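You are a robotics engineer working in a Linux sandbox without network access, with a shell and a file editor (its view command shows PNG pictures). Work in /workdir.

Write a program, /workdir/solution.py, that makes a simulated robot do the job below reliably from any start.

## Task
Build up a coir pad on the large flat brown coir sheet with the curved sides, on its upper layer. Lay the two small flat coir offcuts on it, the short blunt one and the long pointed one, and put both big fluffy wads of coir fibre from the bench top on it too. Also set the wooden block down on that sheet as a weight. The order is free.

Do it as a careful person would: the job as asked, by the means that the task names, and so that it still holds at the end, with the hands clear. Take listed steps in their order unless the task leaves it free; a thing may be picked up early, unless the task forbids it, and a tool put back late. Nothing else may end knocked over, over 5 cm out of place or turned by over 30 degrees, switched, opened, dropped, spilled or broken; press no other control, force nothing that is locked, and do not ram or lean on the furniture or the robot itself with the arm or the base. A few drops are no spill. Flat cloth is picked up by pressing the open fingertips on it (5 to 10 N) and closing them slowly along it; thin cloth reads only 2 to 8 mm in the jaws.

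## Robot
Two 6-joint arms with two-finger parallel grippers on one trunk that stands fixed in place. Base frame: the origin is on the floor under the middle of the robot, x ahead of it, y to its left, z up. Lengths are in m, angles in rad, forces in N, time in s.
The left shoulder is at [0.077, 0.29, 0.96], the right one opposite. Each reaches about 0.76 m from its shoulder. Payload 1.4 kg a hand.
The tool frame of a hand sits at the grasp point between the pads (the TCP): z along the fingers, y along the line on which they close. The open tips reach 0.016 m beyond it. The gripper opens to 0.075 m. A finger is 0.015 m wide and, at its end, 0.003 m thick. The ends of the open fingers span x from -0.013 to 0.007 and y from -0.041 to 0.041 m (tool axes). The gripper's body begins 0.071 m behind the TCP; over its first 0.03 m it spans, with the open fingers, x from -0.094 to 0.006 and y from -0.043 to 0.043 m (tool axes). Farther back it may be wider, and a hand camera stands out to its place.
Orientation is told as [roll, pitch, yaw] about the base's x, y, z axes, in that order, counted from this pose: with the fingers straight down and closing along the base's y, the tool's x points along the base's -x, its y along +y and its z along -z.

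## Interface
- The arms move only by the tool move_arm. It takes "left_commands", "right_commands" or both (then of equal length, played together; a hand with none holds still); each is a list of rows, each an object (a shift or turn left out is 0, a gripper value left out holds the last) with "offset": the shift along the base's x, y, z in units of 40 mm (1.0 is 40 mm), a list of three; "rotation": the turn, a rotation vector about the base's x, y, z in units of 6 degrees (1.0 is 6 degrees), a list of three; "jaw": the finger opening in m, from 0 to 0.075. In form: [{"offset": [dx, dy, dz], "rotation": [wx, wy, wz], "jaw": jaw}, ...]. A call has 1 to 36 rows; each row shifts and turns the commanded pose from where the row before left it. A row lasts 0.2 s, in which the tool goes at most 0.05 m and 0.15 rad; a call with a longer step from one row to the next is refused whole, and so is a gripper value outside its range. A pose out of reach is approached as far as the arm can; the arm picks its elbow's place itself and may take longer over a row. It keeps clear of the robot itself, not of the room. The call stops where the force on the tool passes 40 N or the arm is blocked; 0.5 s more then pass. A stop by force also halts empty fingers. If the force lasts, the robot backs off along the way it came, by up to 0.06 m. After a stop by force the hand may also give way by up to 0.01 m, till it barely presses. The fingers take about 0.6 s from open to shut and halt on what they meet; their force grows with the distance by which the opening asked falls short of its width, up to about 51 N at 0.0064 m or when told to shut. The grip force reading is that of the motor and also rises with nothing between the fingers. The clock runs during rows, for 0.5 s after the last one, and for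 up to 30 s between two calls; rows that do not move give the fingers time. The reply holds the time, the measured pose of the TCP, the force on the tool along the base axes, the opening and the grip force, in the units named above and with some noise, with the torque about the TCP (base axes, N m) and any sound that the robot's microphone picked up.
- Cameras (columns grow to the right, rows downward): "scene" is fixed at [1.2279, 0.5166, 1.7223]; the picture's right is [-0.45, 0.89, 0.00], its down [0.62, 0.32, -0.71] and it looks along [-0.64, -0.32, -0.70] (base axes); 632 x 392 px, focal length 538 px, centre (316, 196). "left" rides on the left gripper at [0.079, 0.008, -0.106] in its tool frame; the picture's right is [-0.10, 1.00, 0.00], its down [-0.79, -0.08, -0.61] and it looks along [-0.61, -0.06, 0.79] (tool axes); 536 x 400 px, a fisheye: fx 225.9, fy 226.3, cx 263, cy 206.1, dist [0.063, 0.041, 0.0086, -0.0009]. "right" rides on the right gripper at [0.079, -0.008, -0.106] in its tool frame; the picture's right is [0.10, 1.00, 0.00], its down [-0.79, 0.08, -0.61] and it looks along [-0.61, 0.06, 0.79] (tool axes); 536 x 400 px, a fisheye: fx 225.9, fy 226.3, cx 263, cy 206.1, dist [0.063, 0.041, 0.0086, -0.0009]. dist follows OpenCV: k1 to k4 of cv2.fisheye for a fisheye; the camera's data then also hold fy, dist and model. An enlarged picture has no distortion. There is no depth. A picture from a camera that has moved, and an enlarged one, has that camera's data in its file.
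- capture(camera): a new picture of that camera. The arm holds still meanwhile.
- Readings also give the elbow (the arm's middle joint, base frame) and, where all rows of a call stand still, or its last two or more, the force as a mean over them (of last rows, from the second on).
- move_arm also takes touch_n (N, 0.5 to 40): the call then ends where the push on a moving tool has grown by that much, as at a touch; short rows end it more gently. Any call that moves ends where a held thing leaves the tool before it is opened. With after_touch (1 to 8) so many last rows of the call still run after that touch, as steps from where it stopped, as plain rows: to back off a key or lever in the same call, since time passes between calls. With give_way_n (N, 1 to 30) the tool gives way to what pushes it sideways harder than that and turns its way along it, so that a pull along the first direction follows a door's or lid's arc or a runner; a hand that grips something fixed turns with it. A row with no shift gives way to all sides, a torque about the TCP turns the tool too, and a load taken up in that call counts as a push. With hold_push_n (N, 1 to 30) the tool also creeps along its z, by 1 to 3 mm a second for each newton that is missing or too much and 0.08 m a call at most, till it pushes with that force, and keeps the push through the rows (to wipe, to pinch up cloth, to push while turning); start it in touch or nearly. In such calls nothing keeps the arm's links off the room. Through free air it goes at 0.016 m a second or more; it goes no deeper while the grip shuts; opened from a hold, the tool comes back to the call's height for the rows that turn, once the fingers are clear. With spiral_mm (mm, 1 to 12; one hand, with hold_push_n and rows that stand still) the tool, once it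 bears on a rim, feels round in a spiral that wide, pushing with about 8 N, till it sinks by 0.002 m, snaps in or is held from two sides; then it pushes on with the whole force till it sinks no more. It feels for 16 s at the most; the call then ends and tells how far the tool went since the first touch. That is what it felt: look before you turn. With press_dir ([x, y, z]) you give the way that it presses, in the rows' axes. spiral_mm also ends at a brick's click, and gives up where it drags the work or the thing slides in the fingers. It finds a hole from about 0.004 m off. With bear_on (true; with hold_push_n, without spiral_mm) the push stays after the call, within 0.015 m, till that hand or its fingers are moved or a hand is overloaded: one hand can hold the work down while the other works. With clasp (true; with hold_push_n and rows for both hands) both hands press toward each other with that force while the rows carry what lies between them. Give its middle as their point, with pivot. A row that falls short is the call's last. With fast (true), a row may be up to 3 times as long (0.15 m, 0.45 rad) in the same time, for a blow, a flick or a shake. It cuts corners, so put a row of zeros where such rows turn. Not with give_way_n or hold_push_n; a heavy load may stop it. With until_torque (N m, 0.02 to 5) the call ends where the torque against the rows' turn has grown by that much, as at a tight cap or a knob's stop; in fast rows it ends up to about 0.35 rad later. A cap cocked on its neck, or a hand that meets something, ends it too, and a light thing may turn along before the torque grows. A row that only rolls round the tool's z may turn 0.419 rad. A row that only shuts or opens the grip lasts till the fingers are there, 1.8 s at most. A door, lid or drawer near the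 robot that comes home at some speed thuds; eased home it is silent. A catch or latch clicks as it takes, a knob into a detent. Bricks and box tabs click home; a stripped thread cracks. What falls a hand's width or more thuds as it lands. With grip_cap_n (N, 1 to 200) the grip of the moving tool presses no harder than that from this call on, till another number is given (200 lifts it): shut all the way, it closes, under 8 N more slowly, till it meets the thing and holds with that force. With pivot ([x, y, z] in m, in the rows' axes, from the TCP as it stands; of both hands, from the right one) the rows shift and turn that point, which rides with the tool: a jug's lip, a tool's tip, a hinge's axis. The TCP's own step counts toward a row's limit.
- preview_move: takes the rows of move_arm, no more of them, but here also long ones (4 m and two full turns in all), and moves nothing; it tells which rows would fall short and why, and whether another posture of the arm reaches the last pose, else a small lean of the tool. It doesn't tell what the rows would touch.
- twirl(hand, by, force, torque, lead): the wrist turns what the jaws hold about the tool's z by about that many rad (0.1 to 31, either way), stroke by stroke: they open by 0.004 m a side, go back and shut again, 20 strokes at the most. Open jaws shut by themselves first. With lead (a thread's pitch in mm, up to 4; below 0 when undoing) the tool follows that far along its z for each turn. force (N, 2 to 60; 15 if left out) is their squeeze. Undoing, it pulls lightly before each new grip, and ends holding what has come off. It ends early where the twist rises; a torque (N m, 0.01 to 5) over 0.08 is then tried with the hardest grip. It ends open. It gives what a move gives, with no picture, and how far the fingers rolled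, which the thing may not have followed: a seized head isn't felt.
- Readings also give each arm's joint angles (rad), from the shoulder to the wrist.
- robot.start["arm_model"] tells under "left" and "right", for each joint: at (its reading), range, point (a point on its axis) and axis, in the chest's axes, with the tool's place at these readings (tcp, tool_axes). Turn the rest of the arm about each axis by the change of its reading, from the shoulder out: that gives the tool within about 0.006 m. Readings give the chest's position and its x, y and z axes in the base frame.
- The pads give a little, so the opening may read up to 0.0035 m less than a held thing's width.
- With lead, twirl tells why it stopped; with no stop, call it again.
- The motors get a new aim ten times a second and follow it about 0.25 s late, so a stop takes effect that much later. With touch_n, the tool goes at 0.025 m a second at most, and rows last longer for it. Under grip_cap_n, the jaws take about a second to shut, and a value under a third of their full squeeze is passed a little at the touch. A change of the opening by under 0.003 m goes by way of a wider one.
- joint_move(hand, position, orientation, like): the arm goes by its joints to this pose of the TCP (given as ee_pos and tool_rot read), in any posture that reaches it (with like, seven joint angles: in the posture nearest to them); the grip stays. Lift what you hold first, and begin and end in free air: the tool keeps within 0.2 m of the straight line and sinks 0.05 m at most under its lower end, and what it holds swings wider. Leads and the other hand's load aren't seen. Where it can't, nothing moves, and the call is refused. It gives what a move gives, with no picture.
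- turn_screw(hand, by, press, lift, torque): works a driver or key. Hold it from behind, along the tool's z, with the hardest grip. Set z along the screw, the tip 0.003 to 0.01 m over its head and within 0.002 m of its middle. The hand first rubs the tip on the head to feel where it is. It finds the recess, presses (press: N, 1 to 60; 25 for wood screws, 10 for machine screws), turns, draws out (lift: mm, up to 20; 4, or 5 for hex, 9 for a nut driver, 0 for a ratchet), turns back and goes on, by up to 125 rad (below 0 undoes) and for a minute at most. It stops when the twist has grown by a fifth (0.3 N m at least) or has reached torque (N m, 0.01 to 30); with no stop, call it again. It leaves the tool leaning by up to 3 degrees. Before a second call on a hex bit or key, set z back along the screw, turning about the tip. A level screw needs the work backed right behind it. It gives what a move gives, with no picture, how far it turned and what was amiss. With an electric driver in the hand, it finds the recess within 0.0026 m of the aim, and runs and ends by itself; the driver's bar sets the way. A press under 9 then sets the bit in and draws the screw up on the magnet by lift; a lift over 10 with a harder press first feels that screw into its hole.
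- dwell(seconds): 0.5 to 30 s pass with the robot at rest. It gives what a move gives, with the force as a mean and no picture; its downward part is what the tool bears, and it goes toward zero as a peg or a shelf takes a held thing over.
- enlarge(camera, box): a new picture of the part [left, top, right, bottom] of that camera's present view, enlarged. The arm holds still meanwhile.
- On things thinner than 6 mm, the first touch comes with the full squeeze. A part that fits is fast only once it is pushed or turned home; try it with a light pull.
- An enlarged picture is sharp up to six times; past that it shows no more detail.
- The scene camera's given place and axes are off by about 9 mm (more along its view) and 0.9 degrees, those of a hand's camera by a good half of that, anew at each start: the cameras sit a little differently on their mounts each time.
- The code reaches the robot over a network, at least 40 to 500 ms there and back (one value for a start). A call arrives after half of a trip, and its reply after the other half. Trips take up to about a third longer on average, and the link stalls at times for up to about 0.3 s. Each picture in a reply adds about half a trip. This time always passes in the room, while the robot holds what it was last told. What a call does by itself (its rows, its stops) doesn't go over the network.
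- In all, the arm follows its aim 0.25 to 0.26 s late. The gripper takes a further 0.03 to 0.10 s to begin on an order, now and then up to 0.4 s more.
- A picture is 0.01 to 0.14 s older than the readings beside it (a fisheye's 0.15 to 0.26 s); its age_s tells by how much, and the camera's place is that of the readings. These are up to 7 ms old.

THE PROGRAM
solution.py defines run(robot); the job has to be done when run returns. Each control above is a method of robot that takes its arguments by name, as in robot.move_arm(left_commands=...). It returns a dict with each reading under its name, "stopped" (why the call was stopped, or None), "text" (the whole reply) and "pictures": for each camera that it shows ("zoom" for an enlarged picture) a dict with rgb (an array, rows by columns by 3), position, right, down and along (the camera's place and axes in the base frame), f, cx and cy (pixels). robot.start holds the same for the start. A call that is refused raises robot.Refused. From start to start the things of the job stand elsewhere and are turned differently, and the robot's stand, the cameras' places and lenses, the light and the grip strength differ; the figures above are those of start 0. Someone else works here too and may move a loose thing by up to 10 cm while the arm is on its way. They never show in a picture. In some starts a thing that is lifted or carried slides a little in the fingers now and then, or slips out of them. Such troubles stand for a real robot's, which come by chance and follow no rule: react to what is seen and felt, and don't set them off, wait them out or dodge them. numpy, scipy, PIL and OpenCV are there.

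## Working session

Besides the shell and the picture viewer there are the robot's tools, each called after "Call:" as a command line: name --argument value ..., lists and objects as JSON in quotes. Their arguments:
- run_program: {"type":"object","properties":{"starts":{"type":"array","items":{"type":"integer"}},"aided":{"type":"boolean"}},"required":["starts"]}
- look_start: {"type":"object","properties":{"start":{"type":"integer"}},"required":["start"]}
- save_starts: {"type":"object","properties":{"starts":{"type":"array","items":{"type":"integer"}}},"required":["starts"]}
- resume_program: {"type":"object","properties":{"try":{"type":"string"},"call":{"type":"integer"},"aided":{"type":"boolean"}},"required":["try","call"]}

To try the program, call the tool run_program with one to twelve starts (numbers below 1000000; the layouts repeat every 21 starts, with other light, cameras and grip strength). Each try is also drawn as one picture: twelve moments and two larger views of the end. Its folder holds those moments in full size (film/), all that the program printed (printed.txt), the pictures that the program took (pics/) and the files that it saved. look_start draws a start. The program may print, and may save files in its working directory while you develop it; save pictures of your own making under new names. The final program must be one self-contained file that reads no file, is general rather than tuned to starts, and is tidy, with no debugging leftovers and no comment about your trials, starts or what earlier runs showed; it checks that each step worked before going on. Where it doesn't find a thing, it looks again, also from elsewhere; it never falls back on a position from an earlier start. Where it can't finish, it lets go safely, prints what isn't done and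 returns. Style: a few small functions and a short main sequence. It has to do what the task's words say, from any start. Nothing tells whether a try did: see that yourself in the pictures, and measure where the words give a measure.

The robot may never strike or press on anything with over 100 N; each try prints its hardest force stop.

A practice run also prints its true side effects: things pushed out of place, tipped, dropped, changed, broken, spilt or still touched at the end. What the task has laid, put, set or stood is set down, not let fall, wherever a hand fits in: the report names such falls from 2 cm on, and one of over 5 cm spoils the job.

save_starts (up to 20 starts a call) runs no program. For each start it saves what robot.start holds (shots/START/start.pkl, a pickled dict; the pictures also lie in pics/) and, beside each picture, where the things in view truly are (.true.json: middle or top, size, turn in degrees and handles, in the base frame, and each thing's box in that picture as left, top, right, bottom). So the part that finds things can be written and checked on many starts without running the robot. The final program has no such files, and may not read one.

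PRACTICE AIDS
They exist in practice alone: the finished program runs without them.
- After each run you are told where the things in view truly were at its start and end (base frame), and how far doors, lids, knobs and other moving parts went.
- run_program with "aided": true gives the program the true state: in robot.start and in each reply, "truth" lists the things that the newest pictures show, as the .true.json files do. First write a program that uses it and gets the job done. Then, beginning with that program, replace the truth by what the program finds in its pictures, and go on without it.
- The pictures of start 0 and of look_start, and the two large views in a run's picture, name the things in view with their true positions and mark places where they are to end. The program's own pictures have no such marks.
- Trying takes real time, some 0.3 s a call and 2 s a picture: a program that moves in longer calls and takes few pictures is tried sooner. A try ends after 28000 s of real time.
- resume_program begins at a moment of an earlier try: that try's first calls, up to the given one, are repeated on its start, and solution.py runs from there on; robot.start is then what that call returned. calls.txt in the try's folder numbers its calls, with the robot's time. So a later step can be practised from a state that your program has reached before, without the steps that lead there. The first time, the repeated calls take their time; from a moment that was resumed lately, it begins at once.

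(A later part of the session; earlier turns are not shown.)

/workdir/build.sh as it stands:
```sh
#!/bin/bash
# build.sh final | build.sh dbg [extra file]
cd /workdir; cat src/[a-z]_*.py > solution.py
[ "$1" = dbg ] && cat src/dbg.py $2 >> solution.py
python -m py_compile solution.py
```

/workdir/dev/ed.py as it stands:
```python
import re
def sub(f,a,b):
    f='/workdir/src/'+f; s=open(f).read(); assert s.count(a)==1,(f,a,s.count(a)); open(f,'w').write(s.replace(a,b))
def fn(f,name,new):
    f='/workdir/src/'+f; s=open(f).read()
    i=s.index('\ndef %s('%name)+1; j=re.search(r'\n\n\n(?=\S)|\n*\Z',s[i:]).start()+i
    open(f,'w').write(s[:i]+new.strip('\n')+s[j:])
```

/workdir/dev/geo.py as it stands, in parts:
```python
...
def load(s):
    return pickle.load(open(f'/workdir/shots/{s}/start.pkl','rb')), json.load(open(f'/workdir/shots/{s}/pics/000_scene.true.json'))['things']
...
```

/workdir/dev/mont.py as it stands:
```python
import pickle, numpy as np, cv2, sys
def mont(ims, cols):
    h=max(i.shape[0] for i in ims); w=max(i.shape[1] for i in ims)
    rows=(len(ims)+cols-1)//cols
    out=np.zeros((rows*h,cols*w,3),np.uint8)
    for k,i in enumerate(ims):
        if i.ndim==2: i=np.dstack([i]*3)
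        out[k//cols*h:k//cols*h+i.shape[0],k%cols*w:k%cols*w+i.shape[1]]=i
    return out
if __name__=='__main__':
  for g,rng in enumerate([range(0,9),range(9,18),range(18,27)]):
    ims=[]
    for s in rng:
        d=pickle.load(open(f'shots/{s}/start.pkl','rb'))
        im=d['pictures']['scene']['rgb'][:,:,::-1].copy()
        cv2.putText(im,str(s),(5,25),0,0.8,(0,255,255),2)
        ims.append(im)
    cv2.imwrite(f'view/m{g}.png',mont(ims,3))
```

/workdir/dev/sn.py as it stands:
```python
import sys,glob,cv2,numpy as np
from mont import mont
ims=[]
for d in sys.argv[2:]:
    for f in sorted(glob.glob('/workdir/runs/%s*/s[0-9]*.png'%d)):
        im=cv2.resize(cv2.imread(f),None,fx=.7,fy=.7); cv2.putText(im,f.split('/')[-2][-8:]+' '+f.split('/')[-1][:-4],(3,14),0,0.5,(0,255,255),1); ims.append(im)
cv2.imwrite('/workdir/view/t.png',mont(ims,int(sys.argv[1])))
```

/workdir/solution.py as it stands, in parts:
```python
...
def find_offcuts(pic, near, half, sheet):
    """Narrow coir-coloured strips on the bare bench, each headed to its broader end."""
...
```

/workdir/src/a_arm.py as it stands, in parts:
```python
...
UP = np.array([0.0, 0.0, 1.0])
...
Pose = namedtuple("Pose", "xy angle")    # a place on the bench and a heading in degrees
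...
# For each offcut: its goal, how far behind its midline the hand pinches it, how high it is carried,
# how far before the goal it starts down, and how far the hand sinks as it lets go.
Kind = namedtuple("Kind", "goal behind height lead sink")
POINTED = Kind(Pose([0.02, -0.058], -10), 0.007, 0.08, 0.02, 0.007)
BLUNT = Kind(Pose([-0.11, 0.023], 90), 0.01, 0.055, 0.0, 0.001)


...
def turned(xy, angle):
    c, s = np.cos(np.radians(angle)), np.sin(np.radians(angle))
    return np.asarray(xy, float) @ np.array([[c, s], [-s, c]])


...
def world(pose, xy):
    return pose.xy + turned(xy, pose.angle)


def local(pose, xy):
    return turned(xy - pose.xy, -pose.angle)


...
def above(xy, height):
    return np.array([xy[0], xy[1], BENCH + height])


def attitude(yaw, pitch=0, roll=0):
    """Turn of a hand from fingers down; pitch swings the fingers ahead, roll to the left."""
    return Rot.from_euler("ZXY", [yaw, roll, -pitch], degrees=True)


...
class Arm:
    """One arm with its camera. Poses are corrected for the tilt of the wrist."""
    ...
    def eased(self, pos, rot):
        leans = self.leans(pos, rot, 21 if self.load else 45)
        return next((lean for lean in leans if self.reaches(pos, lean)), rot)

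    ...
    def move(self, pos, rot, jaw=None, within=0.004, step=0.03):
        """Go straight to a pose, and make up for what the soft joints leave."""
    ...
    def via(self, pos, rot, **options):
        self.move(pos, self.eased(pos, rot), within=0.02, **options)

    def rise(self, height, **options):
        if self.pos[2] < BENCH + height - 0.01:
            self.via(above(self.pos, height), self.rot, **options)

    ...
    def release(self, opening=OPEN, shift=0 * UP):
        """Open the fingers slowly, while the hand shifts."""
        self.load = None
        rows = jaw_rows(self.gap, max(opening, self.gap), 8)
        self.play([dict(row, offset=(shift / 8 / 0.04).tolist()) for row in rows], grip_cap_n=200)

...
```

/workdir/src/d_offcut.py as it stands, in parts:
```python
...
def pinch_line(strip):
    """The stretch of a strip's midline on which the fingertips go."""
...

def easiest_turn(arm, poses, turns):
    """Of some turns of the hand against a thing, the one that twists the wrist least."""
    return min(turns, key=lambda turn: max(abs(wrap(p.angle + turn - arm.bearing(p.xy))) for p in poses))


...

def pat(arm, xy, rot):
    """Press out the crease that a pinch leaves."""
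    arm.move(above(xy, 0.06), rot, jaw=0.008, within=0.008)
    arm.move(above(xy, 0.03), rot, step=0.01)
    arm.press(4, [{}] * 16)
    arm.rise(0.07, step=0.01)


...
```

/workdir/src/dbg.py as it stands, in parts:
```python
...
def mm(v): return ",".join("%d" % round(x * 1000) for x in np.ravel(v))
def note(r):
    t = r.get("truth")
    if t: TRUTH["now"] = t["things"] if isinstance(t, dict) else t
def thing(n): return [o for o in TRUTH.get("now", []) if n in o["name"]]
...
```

Call:
resume_program --try "056_start247" --call 44

```text
start 247: the program ran to its end; ended at 64 s after 3 calls; force stops 0; side effects: offcut wedge is still touched; picture: runs/058_start247/film.png
truly, at the start (base frame, m): narrow coir offcut middle [0.38, -0.3, 0.751], its own corners [[0.338, -0.295, 0.751], [0.35, -0.327, 0.751], [0.418, -0.303, 0.751], [0.414, -0.276, 0.751]], 100% lying open; pale coir ply middle [0.415, -0.079, 0.752], its own corners [[0.246, -0.015, 0.752], [0.249, -0.114, 0.752], [0.582, -0.176, 0.752], [0.587, 0.007, 0.752]], 100% lying open; pointed coir offcut middle [0.267, -0.232, 0.751], its own corners [[0.189, -0.234, 0.751], [0.189, -0.24, 0.751], [0.347, -0.233, 0.751], [0.342, -0.204, 0.751]], 100% lying open; coir wad middle [0.383, 0.113, 0.77]; coir wad middle [0.551, 0.132, 0.763]; wooden pressing block middle [0.466, 0.346, 0.77], turned -60.0 degrees; long coir sheet middle [0.425, -0.079, 0.751], its own corners [[0.226, -0.014, 0.751], [0.228, -0.114, 0.751], [0.622, -0.176, 0.751], [0.629, 0.004, 0.751]], 100% lying open; sponge middle [0.7, -0.117, 0.766]
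truly, at the end (base frame, m): narrow coir offcut middle [0.38, -0.3, 0.751], its own corners [[0.338, -0.295, 0.751], [0.35, -0.327, 0.751], [0.418, -0.303, 0.751], [0.414, -0.276, 0.751]], 100% lying open; pale coir ply middle [0.415, -0.079, 0.752], its own corners [[0.246, -0.015, 0.752], [0.249, -0.114, 0.752], [0.582, -0.176, 0.752], [0.587, 0.007, 0.752]], 100% lying open; pointed coir offcut middle [0.421, -0.118, 0.768], its own corners [[0.386, -0.075, 0.756], [0.382, -0.078, 0.753], [0.438, -0.145, 0.757], [0.444, -0.116, 0.758]], 50% lying open; coir wad middle [0.383, 0.113, 0.77]; coir wad middle [0.551, 0.132, 0.763]; wooden pressing block middle [0.466, 0.346, 0.77], turned -60.0 degrees; long coir sheet middle [0.425, -0.079, 0.751], its own corners [[0.226, -0.014, 0.751], [0.228, -0.114, 0.751], [0.622, -0.176, 0.751], [0.629, 0.004, 0.751]], 100% lying open; stapler arm middle [0.345, 0.548, 0.788], turned to -0.0 degrees (shut 0.0, open 5.0); sponge middle [0.7, -0.117, 0.766]; black stapler middle [0.345, 0.55, 0.77], turned -82.0 degrees; plywood glue board middle [0.52, 0.535, 0.754], turned -90.0 degrees; wooden stirring stick middle [0.51, 0.635, 0.753], turned 2.0 degrees; kitchen scale middle [0.43, 0.76, 0.759], turned 90.0 degrees
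truly, parts that move: stapler arm turns from 0 (shut) to 5 (open) degrees: -0 at the start, -0 to -0 on the way, -0 at the end
432,-125,787 [80.1 -3.1 -0.6] 0.0035 [-4.1 -1.9  1.1]
```

Call:
resume_program --try "056_start247" --call 45

```text
start 247: the program ran to its end; ended at 66 s after 3 calls; force stops 0; side effects: none; picture: runs/059_start247/film.png
truly, at the start (base frame, m): narrow coir offcut middle [0.38, -0.3, 0.751], its own corners [[0.338, -0.295, 0.751], [0.35, -0.327, 0.751], [0.418, -0.303, 0.751], [0.414, -0.276, 0.751]], 100% lying open; pale coir ply middle [0.415, -0.079, 0.752], its own corners [[0.246, -0.015, 0.752], [0.249, -0.114, 0.752], [0.582, -0.176, 0.752], [0.587, 0.007, 0.752]], 100% lying open; pointed coir offcut middle [0.267, -0.232, 0.751], its own corners [[0.189, -0.234, 0.751], [0.189, -0.24, 0.751], [0.347, -0.233, 0.751], [0.342, -0.204, 0.751]], 100% lying open; coir wad middle [0.383, 0.113, 0.77]; coir wad middle [0.551, 0.132, 0.763]; wooden pressing block middle [0.466, 0.346, 0.77], turned -60.0 degrees; long coir sheet middle [0.425, -0.079, 0.751], its own corners [[0.226, -0.014, 0.751], [0.228, -0.114, 0.751], [0.622, -0.176, 0.751], [0.629, 0.004, 0.751]], 100% lying open; sponge middle [0.7, -0.117, 0.766]
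truly, at the end (base frame, m): narrow coir offcut middle [0.38, -0.3, 0.751], its own corners [[0.338, -0.295, 0.751], [0.35, -0.327, 0.751], [0.418, -0.303, 0.751], [0.414, -0.276, 0.751]], 100% lying open; pale coir ply middle [0.415, -0.079, 0.752], its own corners [[0.246, -0.015, 0.752], [0.249, -0.114, 0.752], [0.582, -0.176, 0.752], [0.587, 0.007, 0.752]], 100% lying open; pointed coir offcut middle [0.411, -0.117, 0.765], its own corners [[0.368, -0.065, 0.758], [0.365, -0.067, 0.753], [0.454, -0.148, 0.753], [0.459, -0.124, 0.77]], 80% lying open; coir wad middle [0.383, 0.113, 0.77]; coir wad middle [0.551, 0.132, 0.763]; wooden pressing block middle [0.466, 0.346, 0.77], turned -60.0 degrees; long coir sheet middle [0.425, -0.079, 0.751], its own corners [[0.226, -0.014, 0.751], [0.228, -0.114, 0.751], [0.622, -0.176, 0.751], [0.629, 0.004, 0.751]], 100% lying open; stapler arm middle [0.345, 0.548, 0.788], turned to -0.0 degrees (shut 0.0, open 5.0); sponge middle [0.7, -0.117, 0.766]; black stapler middle [0.345, 0.55, 0.77], turned -82.0 degrees; plywood glue board middle [0.52, 0.535, 0.754], turned -90.0 degrees; wooden stirring stick middle [0.51, 0.635, 0.753], turned 2.0 degrees; kitchen scale middle [0.43, 0.76, 0.759], turned 90.0 degrees
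truly, parts that move: stapler arm turns from 0 (shut) to 5 (open) degrees: -0 at the start, -0 to -0 on the way, -0 at the end
433,-124,781 [80.1 -3.  -0.8] 0.0553 [-3.5 -1.8  1. ]
```

```bash
cd /workdir/dev; python sn.py 3 057 058 059
```

```text
(no output)
```

View /workdir/view/t.png

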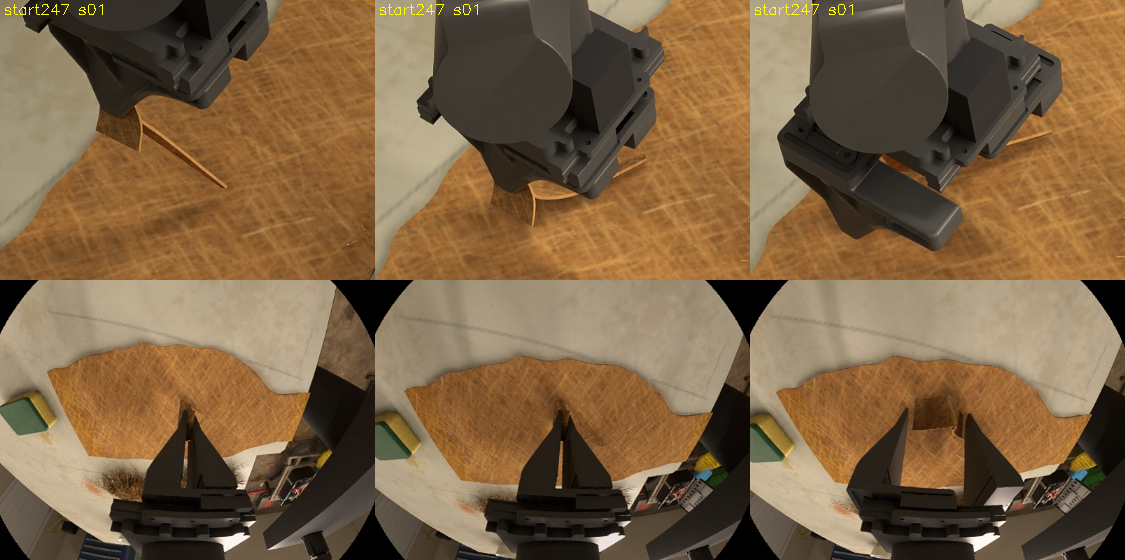

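```bash
cd /workdir; for n in $(seq -w 005 050); do d=$(ls -d runs/${n}_* 2>/dev/null| head -1); [ -f $d/solution.py ] && echo "$n x$(ls -d runs/${n}_* | wc -l): $(awk '/^def lay_offcut/,/^def check_off/' $d/solution.py | sed -n '/^    pinch(/,$p' | sed 1d | grep -v '^def\|^$' | head -9 | tr -d '\n' | sed 's/  */ /g' | cut -c1-330)"; done | awk '{k=$0; sub(/^[^:]*:/,"",k); if(k!=p) print; p=k}'; cat dev/x8.py | head -30; cat dev/x9.py | head -30
```

```text
005 x1: 
025 x5:  height, lead = (0.08, 0.02) if pointed else (0.055, 0.0) pos, rot = arm.leaning(above(goal.xy, 0.03), wrap(goal.angle + turn(strip if pointed else goal))) arm.rise(height, step=0.015) arm.via(above(world(goal, [-lead, 0]), height), rot, step=0.02) arm.move(pos, rot, step=0.012) arm.release(0.04) arm.rise(0.07, step=0.015)# ----
028 x8:  height, lead = (0.08, 0.02) if pointed else (0.055, 0.0) pos, rot = arm.leaning(above(goal.xy, 0.03), wrap(goal.angle + turn(strip if pointed else goal))) arm.rise(height, step=0.015) arm.via(above(world(goal, [-lead, 0]), height), rot, step=0.02) arm.move(pos, rot, step=0.012) arm.release(0.04) arm.rise(0.07, step=0.015)
034 x2:  height, lead = (0.08, 0.02) if pointed else (0.055, 0.0) arm.rise(height, step=0.015) arm.via(above(pos[:2] - turned([lead, 0], goal.angle), height), rot, step=0.02) arm.move(pos, rot, step=0.012) arm.release(0.04) arm.rise(0.07, step=0.015) keep = {} rel = arm.release def r2(*a): keep["p"] = arm.pos.copy(), arm.rot; rel(*a)
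035 x12:  height, lead = (0.08, 0.02) if pointed else (0.055, 0.0) arm.rise(height, step=0.015) arm.via(above(pos[:2] - turned([lead, 0], goal.angle), height), rot, step=0.02) arm.move(pos, rot, step=0.012) arm.release(0.04) arm.rise(0.07, step=0.015) pat(arm, pos, rot)
044 x1:  height, lead = (0.08, 0.02) if pointed else (0.055, 0.0) arm.rise(height, step=0.015) arm.via(above(pos[:2] - turned([lead, 0], goal.angle), height), rot, step=0.02) arm.move(pos, rot, step=0.012) arm.release(0.06, -0.008 * UP) arm.rise(0.07, step=0.015) pat(arm, pos, rot)
049 x5:  arm.rise(kind.height, step=0.015) arm.via(above(pos[:2] - turned([kind.lead, 0], goal.angle), kind.height), rot, step=0.02) arm.move(pos, rot, step=0.012) arm.release(0.055, -kind.sink * UP) arm.rise(0.07, step=0.015) pat(arm, pos, rot)

_SC = {}
def box_round(arm):
    if not _SC: _SC["p"] = arm.robot.capture(camera="scene")["pictures"]["scene"]
    c = project(_SC["p"], above(arm.pos, 0.02))
    return [int(c[0] - 48), int(c[1] - 36), int(c[0] + 48), int(c[1] + 36)]
def run(robot):
    arm = Arm(robot, "right")
    arm.mount = np.array([-12, 1, 8]) / 1000; arm.sag = np.radians([-2.7, 0.9, -0.8]); arm.lift = -0.001
    pos, rot = np.array([0.429, -0.132, 0.78]), attitude(79)
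    def st():
        o = thing("pointed")[0]; res(arm.reading["time_s"], mm(arm.pos), arm.gap, mm(o["centre"]), [mm(c) for c in o["own_corners"]], o["lies_open"], o["top_z"])
    job = Job(robot); job.sheet = Pose(np.array([0.414, -0.08]), 0)
    res(job.attempt(arm, tuck_in, check_rim)); st(); snap(arm, "end")

def run(robot):
    left, arm, job = Arm(robot, "left"), Arm(robot, "right"), Job(robot)
    left.park(); job.get_bearings(arm)
    for strip in sorted(search(arm, job.sheet, OFFCUT_SPOTS, job.loose_offcuts), key=lambda s: -len(s.points)):
        name = "pointed" if kind_of(strip) is POINTED else "narrow"
        yaw = wrap(strip.angle - 10, 180) + 10 + (90 if name == "pointed" else -90)
        arm.look(world(job.sheet, OFFCUT_SPOTS[0]), 90, 0.24)
        pic = arm.look(strip.xy, yaw, 0.085); out = []
        for nod in (0, -5, 5, -5):
            if nod:
                pos, rot = arm.pos, arm.rot
                arm.move(pos, rot * attitude(0, nod), within=0.02); arm.move(pos, rot, within=0.02); pic = arm.picture()
            s = choose(job.loose_offcuts(pic, strip.xy, 0.18), lambda s: np.linalg.norm(s.xy - strip.xy))
            out.append("%d: %s" % (nod, np.round(turned(np.array(thing(name)[0]["centre"][:2]) - s.xy, -yaw) * 1000, 1)))
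        res(name, out)
```

```bash
cd /workdir; cat > dev/x13.py <<'EOF'
def run(robot):
    arm = Arm(robot, "right")
    pos, rot = np.array([0.432, -0.125, 0.785]), Rot.from_euler("ZXY", [80.1, -3.1, -0.6], degrees=True)
    def st(tag):
        note(robot.capture(camera="scene")); o = thing("pointed")[0]; print(tag, mm(arm.pos), arm.gap, [mm(c) for c in o["own_corners"]], o["lies_open"], o["top_z"])
    back = lambda d, h: pos + np.append(turned([-d, 0], -10), h)
    arm.via(back(0.08, 0.05), rot, step=0.02); st("over")
    arm.via(back(0.05, 0.008), rot, step=0.012); st("down")
    arm.move(pos, rot, step=0.012); st("trailed")
    arm.release(0.055, -0.007 * UP); st("released")
    arm.rise(0.07, step=0.015); st("risen")
    pat(arm, pos, rot); st("patted")
EOF
./build.sh dbg dev/x13.py
```

```text
(no output)
```

Call:
resume_program --try "056_start247" --call 42 --aided true

```text
start 247: the program ran to its end; ended at 81 s after 18 calls; force stops 0; side effects: none; picture: runs/060_start247/film.png
truly, at the start (base frame, m): narrow coir offcut middle [0.38, -0.3, 0.751], its own corners [[0.338, -0.295, 0.751], [0.35, -0.327, 0.751], [0.418, -0.303, 0.751], [0.414, -0.276, 0.751]], 100% lying open; pale coir ply middle [0.415, -0.079, 0.752], its own corners [[0.246, -0.015, 0.752], [0.249, -0.114, 0.752], [0.582, -0.176, 0.752], [0.587, 0.007, 0.752]], 100% lying open; pointed coir offcut middle [0.267, -0.232, 0.751], its own corners [[0.189, -0.234, 0.751], [0.189, -0.24, 0.751], [0.347, -0.233, 0.751], [0.342, -0.204, 0.751]], 100% lying open; coir wad middle [0.383, 0.113, 0.77]; coir wad middle [0.551, 0.132, 0.763]; wooden pressing block middle [0.466, 0.346, 0.77], turned -60.0 degrees; long coir sheet middle [0.425, -0.079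, 0.751], its own corners [[0.226, -0.014, 0.751], [0.228, -0.114, 0.751], [0.622, -0.176, 0.751], [0.629, 0.004, 0.751]], 100% lying open; sponge middle [0.7, -0.117, 0.766]
truly, at the end (base frame, m): narrow coir offcut middle [0.38, -0.3, 0.751], its own corners [[0.338, -0.295, 0.751], [0.35, -0.327, 0.751], [0.418, -0.303, 0.751], [0.414, -0.276, 0.751]], 100% lying open; pale coir ply middle [0.414, -0.08, 0.752], its own corners [[0.246, -0.015, 0.752], [0.248, -0.114, 0.752], [0.58, -0.178, 0.752], [0.587, 0.006, 0.752]], 100% lying open; pointed coir offcut middle [0.4, -0.124, 0.76], its own corners [[0.336, -0.087, 0.765], [0.332, -0.091, 0.765], [0.462, -0.164, 0.754], [0.472, -0.135, 0.754]], 100% lying open; coir wad middle [0.383, 0.113, 0.77]; coir wad middle [0.551, 0.132, 0.763]; wooden pressing block middle [0.466, 0.346, 0.77], turned -60.0 degrees; long coir sheet middle [0.424, -0.08, 0.751], its own corners [[0.226, -0.014, 0.751], [0.227, -0.114, 0.751], [0.62, -0.178, 0.751], [0.628, 0.002, 0.751]], 100% lying open; stapler arm middle [0.345, 0.548, 0.788], turned to -0.0 degrees (shut 0.0, open 5.0); sponge middle [0.7, -0.117, 0.766]; black stapler middle [0.345, 0.55, 0.77], turned -82.0 degrees; plywood glue board middle [0.52, 0.535, 0.754], turned -90.0 degrees; wooden stirring stick middle [0.51, 0.635, 0.753], turned 2.0 degrees; kitchen scale middle [0.43, 0.76, 0.759], turned 90.0 degrees
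truly, parts that move: stapler arm turns from 0 (shut) to 5 (open) degrees: -0 at the start, -0 to -0 on the way, -0 at the end
over 354,-108,838 0.0035 ['337,-70,761', '335,-75,758', '363,-129,807', '368,-99,809'] 0.4 0.849
down 380,-116,794 0.0035 ['336,-68,755', '332,-71,753', '386,-136,765', '392,-107,766'] 0.53 0.806
trailed 435,-125,785 0.0035 ['387,-76,755', '383,-79,753', '441,-145,754', '447,-116,755'] 0.54 0.795
released 434,-123,781 0.0549 ['369,-65,754', '365,-69,753', '455,-149,753', '464,-121,754'] 0.96 0.793
risen 430,-126,808 0.0549 ['369,-65,754', '365,-69,753', '455,-149,753', '464,-121,754'] 0.96 0.793
patted 432,-127,820 0.0073 ['336,-87,765', '332,-91,765', '462,-164,754', '472,-135,754'] 1.0 0.77
```

```bash
cd /workdir; cat > dev/x13.py <<'EOF'
def run(robot):
    arm = Arm(robot, "right")
    pos, rot = np.array([0.432, -0.125, 0.786]), Rot.from_euler("ZXY", [80.1, -3.1, 14], degrees=True)
    def st(tag):
        note(robot.capture(camera="scene")); o = thing("pointed")[0]; print(tag, mm(arm.pos), arm.gap, [mm(c) for c in o["own_corners"]], o["lies_open"], o["top_z"])
    back = lambda d, h: pos + np.append(turned([-d, 0], -10), h)
    arm.via(back(0.02, 0.05), rot, step=0.02); st("over")
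    arm.move(pos, rot, step=0.012); st("down")
    arm.release(0.055, -0.007 * UP); st("released")
    arm.rise(0.07, step=0.015); st("risen")
    pat(arm, pos, Rot.from_euler("ZXY", [80.1, -3.1, 0], degrees=True)); st("patted")
EOF
./build.sh dbg dev/x13.py; sed -n 36,56p runs/036_start201/calls.txt | tr '\n' ';'
```

```text
36 44.8 s move_arm;37 46.1 s move_arm;38 47.3 s move_arm;39 49.1 s move_arm;40 53.3 s move_arm;41 61.1 s move_arm;42 62.5 s move_arm;43 64.3 s move_arm;44 66.7 s move_arm;45 68.5 s move_arm;46 81.5 s move_arm;47 82.9 s move_arm;48 84.5 s move_arm;49 86.0 s move_arm;50 87.2 s move_arm;51 91.3 s move_arm;52 93.3 s move_arm;53 94.7 s move_arm;54 95.9 s move_arm;55 97.7 s move_arm;56 99.0 s dwell;
```

Call:
resume_program --try "056_start247" --call 42 --aided true

```text
start 247: the program ran to its end; ended at 78 s after 15 calls; force stops 0; side effects: none; picture: runs/061_start247/film.png
truly, at the start (base frame, m): narrow coir offcut middle [0.38, -0.3, 0.751], its own corners [[0.338, -0.295, 0.751], [0.35, -0.327, 0.751], [0.418, -0.303, 0.751], [0.414, -0.276, 0.751]], 100% lying open; pale coir ply middle [0.415, -0.079, 0.752], its own corners [[0.246, -0.015, 0.752], [0.249, -0.114, 0.752], [0.582, -0.176, 0.752], [0.587, 0.007, 0.752]], 100% lying open; pointed coir offcut middle [0.267, -0.232, 0.751], its own corners [[0.189, -0.234, 0.751], [0.189, -0.24, 0.751], [0.347, -0.233, 0.751], [0.342, -0.204, 0.751]], 100% lying open; coir wad middle [0.383, 0.113, 0.77]; coir wad middle [0.551, 0.132, 0.763]; wooden pressing block middle [0.466, 0.346, 0.77], turned -60.0 degrees; long coir sheet middle [0.425, -0.079, 0.751], its own corners [[0.226, -0.014, 0.751], [0.228, -0.114, 0.751], [0.622, -0.176, 0.751],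 [0.629, 0.004, 0.751]], 100% lying open; sponge middle [0.7, -0.117, 0.766]
truly, at the end (base frame, m): narrow coir offcut middle [0.38, -0.3, 0.751], its own corners [[0.338, -0.295, 0.751], [0.35, -0.327, 0.751], [0.418, -0.303, 0.751], [0.414, -0.276, 0.751]], 100% lying open; pale coir ply middle [0.415, -0.079, 0.752], its own corners [[0.246, -0.015, 0.752], [0.248, -0.114, 0.752], [0.581, -0.177, 0.752], [0.587, 0.007, 0.752]], 100% lying open; pointed coir offcut middle [0.396, -0.136, 0.759], its own corners [[0.327, -0.108, 0.763], [0.325, -0.112, 0.763], [0.462, -0.167, 0.755], [0.467, -0.137, 0.753]], 100% lying open; coir wad middle [0.383, 0.113, 0.77]; coir wad middle [0.551, 0.132, 0.763]; wooden pressing block middle [0.466, 0.346, 0.77], turned -60.0 degrees; long coir sheet middle [0.425, -0.079, 0.751], its own corners [[0.226, -0.014, 0.751], [0.227, -0.114, 0.751], [0.621, -0.177, 0.751], [0.629, 0.004, 0.751]], 100% lying open; stapler arm middle [0.345, 0.548, 0.788], turned to -0.0 degrees (shut 0.0, open 5.0); sponge middle [0.7, -0.117, 0.766]; black stapler middle [0.345, 0.55, 0.77], turned -82.0 degrees; plywood glue board middle [0.52, 0.535, 0.754], turned -90.0 degrees; wooden stirring stick middle [0.51, 0.635, 0.753], turned 2.0 degrees; kitchen scale middle [0.43, 0.76, 0.759], turned 90.0 degrees
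truly, parts that move: stapler arm turns from 0 (shut) to 5 (open) degrees: -0 at the start, -0 to -0 on the way, -0 at the end
over 413,-118,840 0.0035 ['394,-99,756', '392,-104,754', '421,-145,814', '427,-116,808'] 0.34 0.851
down 432,-123,787 0.0035 ['376,-92,754', '373,-96,753', '439,-149,761', '445,-121,754'] 0.59 0.798
released 435,-123,784 0.0549 ['362,-83,754', '359,-87,753', '458,-155,753', '463,-126,754'] 0.94 0.794
risen 430,-127,807 0.0549 ['362,-83,754', '359,-87,753', '458,-155,753', '463,-126,754'] 0.94 0.794
patted 431,-125,820 0.0073 ['327,-108,763', '325,-112,763', '462,-167,755', '467,-137,753'] 1.0 0.772
```

```bash
cd /workdir; cat > dev/x13.py <<'EOF'
def run(robot):
    arm = Arm(robot, "right")
    arm.mount = np.array([-12, 1, 8]) / 1000; arm.sag = np.radians([-2.7, 0.9, -0.8]); arm.lift = -0.001
    pos, rot = np.array([0.429, -0.132, 0.78]), attitude(79)
    def st(tag):
        note(robot.capture(camera="scene")); o = thing("pointed")[0]; print(tag, mm(arm.pos), arm.gap, [mm(c) for c in o["own_corners"]], o["lies_open"], o["top_z"])
    back = lambda d, h: pos + np.append(turned([-d, 0], -10), h)
    lean = attitude(79, -10)
    arm.via(back(0.07, 0.05), lean, step=0.02); st("over")
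    arm.via(back(0.04, 0.006), lean, step=0.012); st("down")
    arm.move(pos, lean, step=0.012); st("trailed")
    arm.release(0.04); st("released")
    arm.rise(0.07, step=0.015); st("risen")
    pat(arm, pos, rot); st("patted")
EOF
./build.sh dbg dev/x13.py
```

```text
(no output)
```

Call:
resume_program --try "036_start201" --call 43 --aided true

```text
start 201: the program ran to its end; ended at 90 s after 17 calls; force stops 0; side effects: none; picture: runs/062_start201/film.png
truly, at the start (base frame, m): narrow coir offcut middle [0.38, -0.3, 0.751], its own corners [[0.338, -0.296, 0.751], [0.35, -0.327, 0.751], [0.418, -0.303, 0.751], [0.414, -0.276, 0.751]], 100% lying open; pale coir ply middle [0.415, -0.079, 0.752], its own corners [[0.246, -0.015, 0.752], [0.249, -0.114, 0.752], [0.582, -0.176, 0.752], [0.587, 0.007, 0.752]], 100% lying open; pointed coir offcut middle [0.267, -0.232, 0.751], its own corners [[0.189, -0.234, 0.751], [0.189, -0.24, 0.751], [0.347, -0.233, 0.751], [0.342, -0.204, 0.751]], 100% lying open; coir wad middle [0.383, 0.113, 0.77]; coir wad middle [0.551, 0.132, 0.763]; wooden pressing block middle [0.477, 0.357, 0.77], turned -114.0 degrees; long coir sheet middle [0.425, -0.079, 0.751], its own corners [[0.226, -0.014, 0.751], [0.228, -0.114, 0.751], [0.622, -0.176, 0.751], [0.629, 0.004, 0.751]], 100% lying open; stapler arm middle [0.345, 0.548, 0.788], turned to -0.0 degrees (shut 0.0, open 5.0); black stapler middle [0.345, 0.55, 0.77], turned -82.0 degrees; plywood glue board middle [0.52, 0.535, 0.754], turned -90.0 degrees
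truly, at the end (base frame, m): narrow coir offcut middle [0.38, -0.3, 0.751], its own corners [[0.338, -0.296, 0.751], [0.35, -0.327, 0.751], [0.418, -0.303, 0.751], [0.414, -0.276, 0.751]], 100% lying open; pale coir ply middle [0.415, -0.079, 0.752], its own corners [[0.246, -0.015, 0.752], [0.249, -0.114, 0.752], [0.582, -0.177, 0.752], [0.587, 0.007, 0.752]], 100% lying open; pointed coir offcut middle [0.395, -0.124, 0.759], its own corners [[0.324, -0.099, 0.762], [0.322, -0.104, 0.762], [0.463, -0.152, 0.755], [0.469, -0.123, 0.755]], 100% lying open; coir wad middle [0.383, 0.113, 0.77]; coir wad middle [0.551, 0.132, 0.763]; wooden pressing block middle [0.477, 0.357, 0.77], turned -114.0 degrees; long coir sheet middle [0.425, -0.079, 0.751], its own corners [[0.226, -0.014, 0.751], [0.228, -0.114, 0.751], [0.622, -0.177, 0.751], [0.629, 0.004, 0.751]], 100% lying open; stapler arm middle [0.345, 0.548, 0.788], turned to -0.0 degrees (shut 0.0, open 5.0); black stapler middle [0.345, 0.55, 0.77], turned -82.0 degrees; plywood glue board middle [0.52, 0.535, 0.754], turned -90.0 degrees; sponge middle [0.806, -0.195, 0.766]; wooden stirring stick middle [0.51, 0.635, 0.753], turned 2.0 degrees; kitchen scale middle [0.43, 0.76, 0.759], turned 90.0 degrees
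truly, parts that move: stapler arm turns from 0 (shut) to 5 (open) degrees: -0 at the start, -0 to -0 on the way, -0 at the end
over 363,-118,834 0.0034 ['330,-102,759', '328,-108,758', '372,-136,811', '378,-107,807'] 0.42 0.854
down 388,-125,787 0.0034 ['327,-101,753', '325,-106,753', '396,-142,765', '401,-113,760'] 0.54 0.808
trailed 431,-130,780 0.0034 ['368,-104,753', '366,-109,753', '439,-146,758', '444,-117,753'] 0.54 0.8
released 432,-129,781 0.04 ['351,-89,753', '348,-94,753', '459,-146,753', '467,-117,753'] 0.96 0.791
risen 428,-132,809 0.04 ['351,-89,753', '348,-94,753', '459,-146,753', '467,-117,753'] 0.96 0.791
patted 429,-133,820 0.0079 ['324,-99,762', '322,-104,762', '463,-152,755', '469,-123,755'] 1.0 0.77
```

```bash
cd /workdir/dev; python - <<'EOF'
from ed import *
sub('a_arm.py','''# how far before the goal it starts down, and how far the hand sinks as it lets go.
Kind = namedtuple("Kind", "goal behind height lead sink")
POINTED = Kind(Pose([0.02, -0.058], -10), 0.007, 0.08, 0.02, 0.007)
BLUNT = Kind(Pose([-0.11, 0.023], 90), 0.01, 0.055, 0.0, 0.001)
''','''# how far before the goal it starts down, and how far the hand leans and sinks as it lets go.
Kind = namedtuple("Kind", "goal behind height lead lean sink")
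POINTED = Kind(Pose([0.022, -0.056], -10), 0.007, 0.08, 0.07, 10, 0.006)
BLUNT = Kind(Pose([-0.11, 0.023], 90), 0.01, 0.055, 0.0, 0, 0.001)
''')
sub('d_offcut.py','''    arm.rise(kind.height, step=0.015)
    arm.via(above(pos[:2] - turned([kind.lead, 0], goal.angle), kind.height), rot, step=0.02)
    arm.move(pos, rot, step=0.012)
    arm.release(0.055, -kind.sink * UP)
    arm.rise(0.07, step=0.015)
    pat(arm, pos, rot)
''','''    leave_offcut(arm, kind, pos, rot, goal.angle, tail_side(strip, line))
    pat(arm, pos, rot)
''')
sub('d_offcut.py','''def pat(arm''','''def leave_offcut(arm, kind, pos, rot, angle, side):
    """Trail a strip's tail along the sheet, and let go with the loop leaning to the tail's side."""
    way = np.append(turned([1, 0], angle), 0)
    rot = arm.eased(pos, Rot.from_rotvec(-way * side * kind.lean, degrees=True) * rot)
    arm.rise(kind.height, step=0.015)
    arm.via(above(pos - way * kind.lead, kind.height), rot, step=0.02)
    if kind.lead:
        arm.via(pos - 0.6 * way * kind.lead + UP * 0.006, rot, step=0.012)
    arm.move(pos, rot, step=0.012)
    arm.release(0.055, -kind.sink * UP)
    arm.rise(0.07, step=0.015)


def pat(arm''')
sub('d_offcut.py','''def easiest_turn(''','''def tail_side(strip, line):
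    """To which side of a line along a strip its narrow end bends: 1 for left, -1 for right."""
    tip = world(strip, strip.points[strip.points[:, 0].argmin()])
    return np.sign(local(line, tip)[1])


def easiest_turn(''')
EOF
cd ..; ./build.sh final; cp solution.py dev/final_v6.py; awk 'length>110' solution.py; grep -n 'truth\|open(\|pickle' solution.py
python - <<'EOF'
import sys, json, glob; sys.path.insert(0,'/workdir')
from solution import *
for d in sorted(glob.glob('/workdir/runs/056_*')):
    f=sorted(glob.glob(d+'/pics/*_right.png'))[7][:-4]; p=json.load(open(f+'.json')); p={k:np.array(v) if isinstance(v,list) else v for k,v in p.items()}; p['rgb']=cv2.imread(f+'.png')[:,:,::-1].copy()
    ss=find_offcuts(p,p['position'][:2]+[0,0.06],0.18,Pose(np.array([2.,2.]),0))
    if ss:
        s=max(ss,key=lambda s:np.ptp(s.points[:,0])); l=pinch_line(s); print(tail_side(s,l), round(local(l,world(s,s.points[s.points[:,0].argmin()]))[1],3), end='; ')
EOF
```

```text
1.0 0.006; 1.0 0.006; 1.0 0.004; 1.0 0.018; 1.0 0.02; 1.0 0.013; 1.0 0.008; 1.0 0.019; 1.0 0.02; 1.0 0.01; 1.0 0.014; 1.0 0.013; 
```

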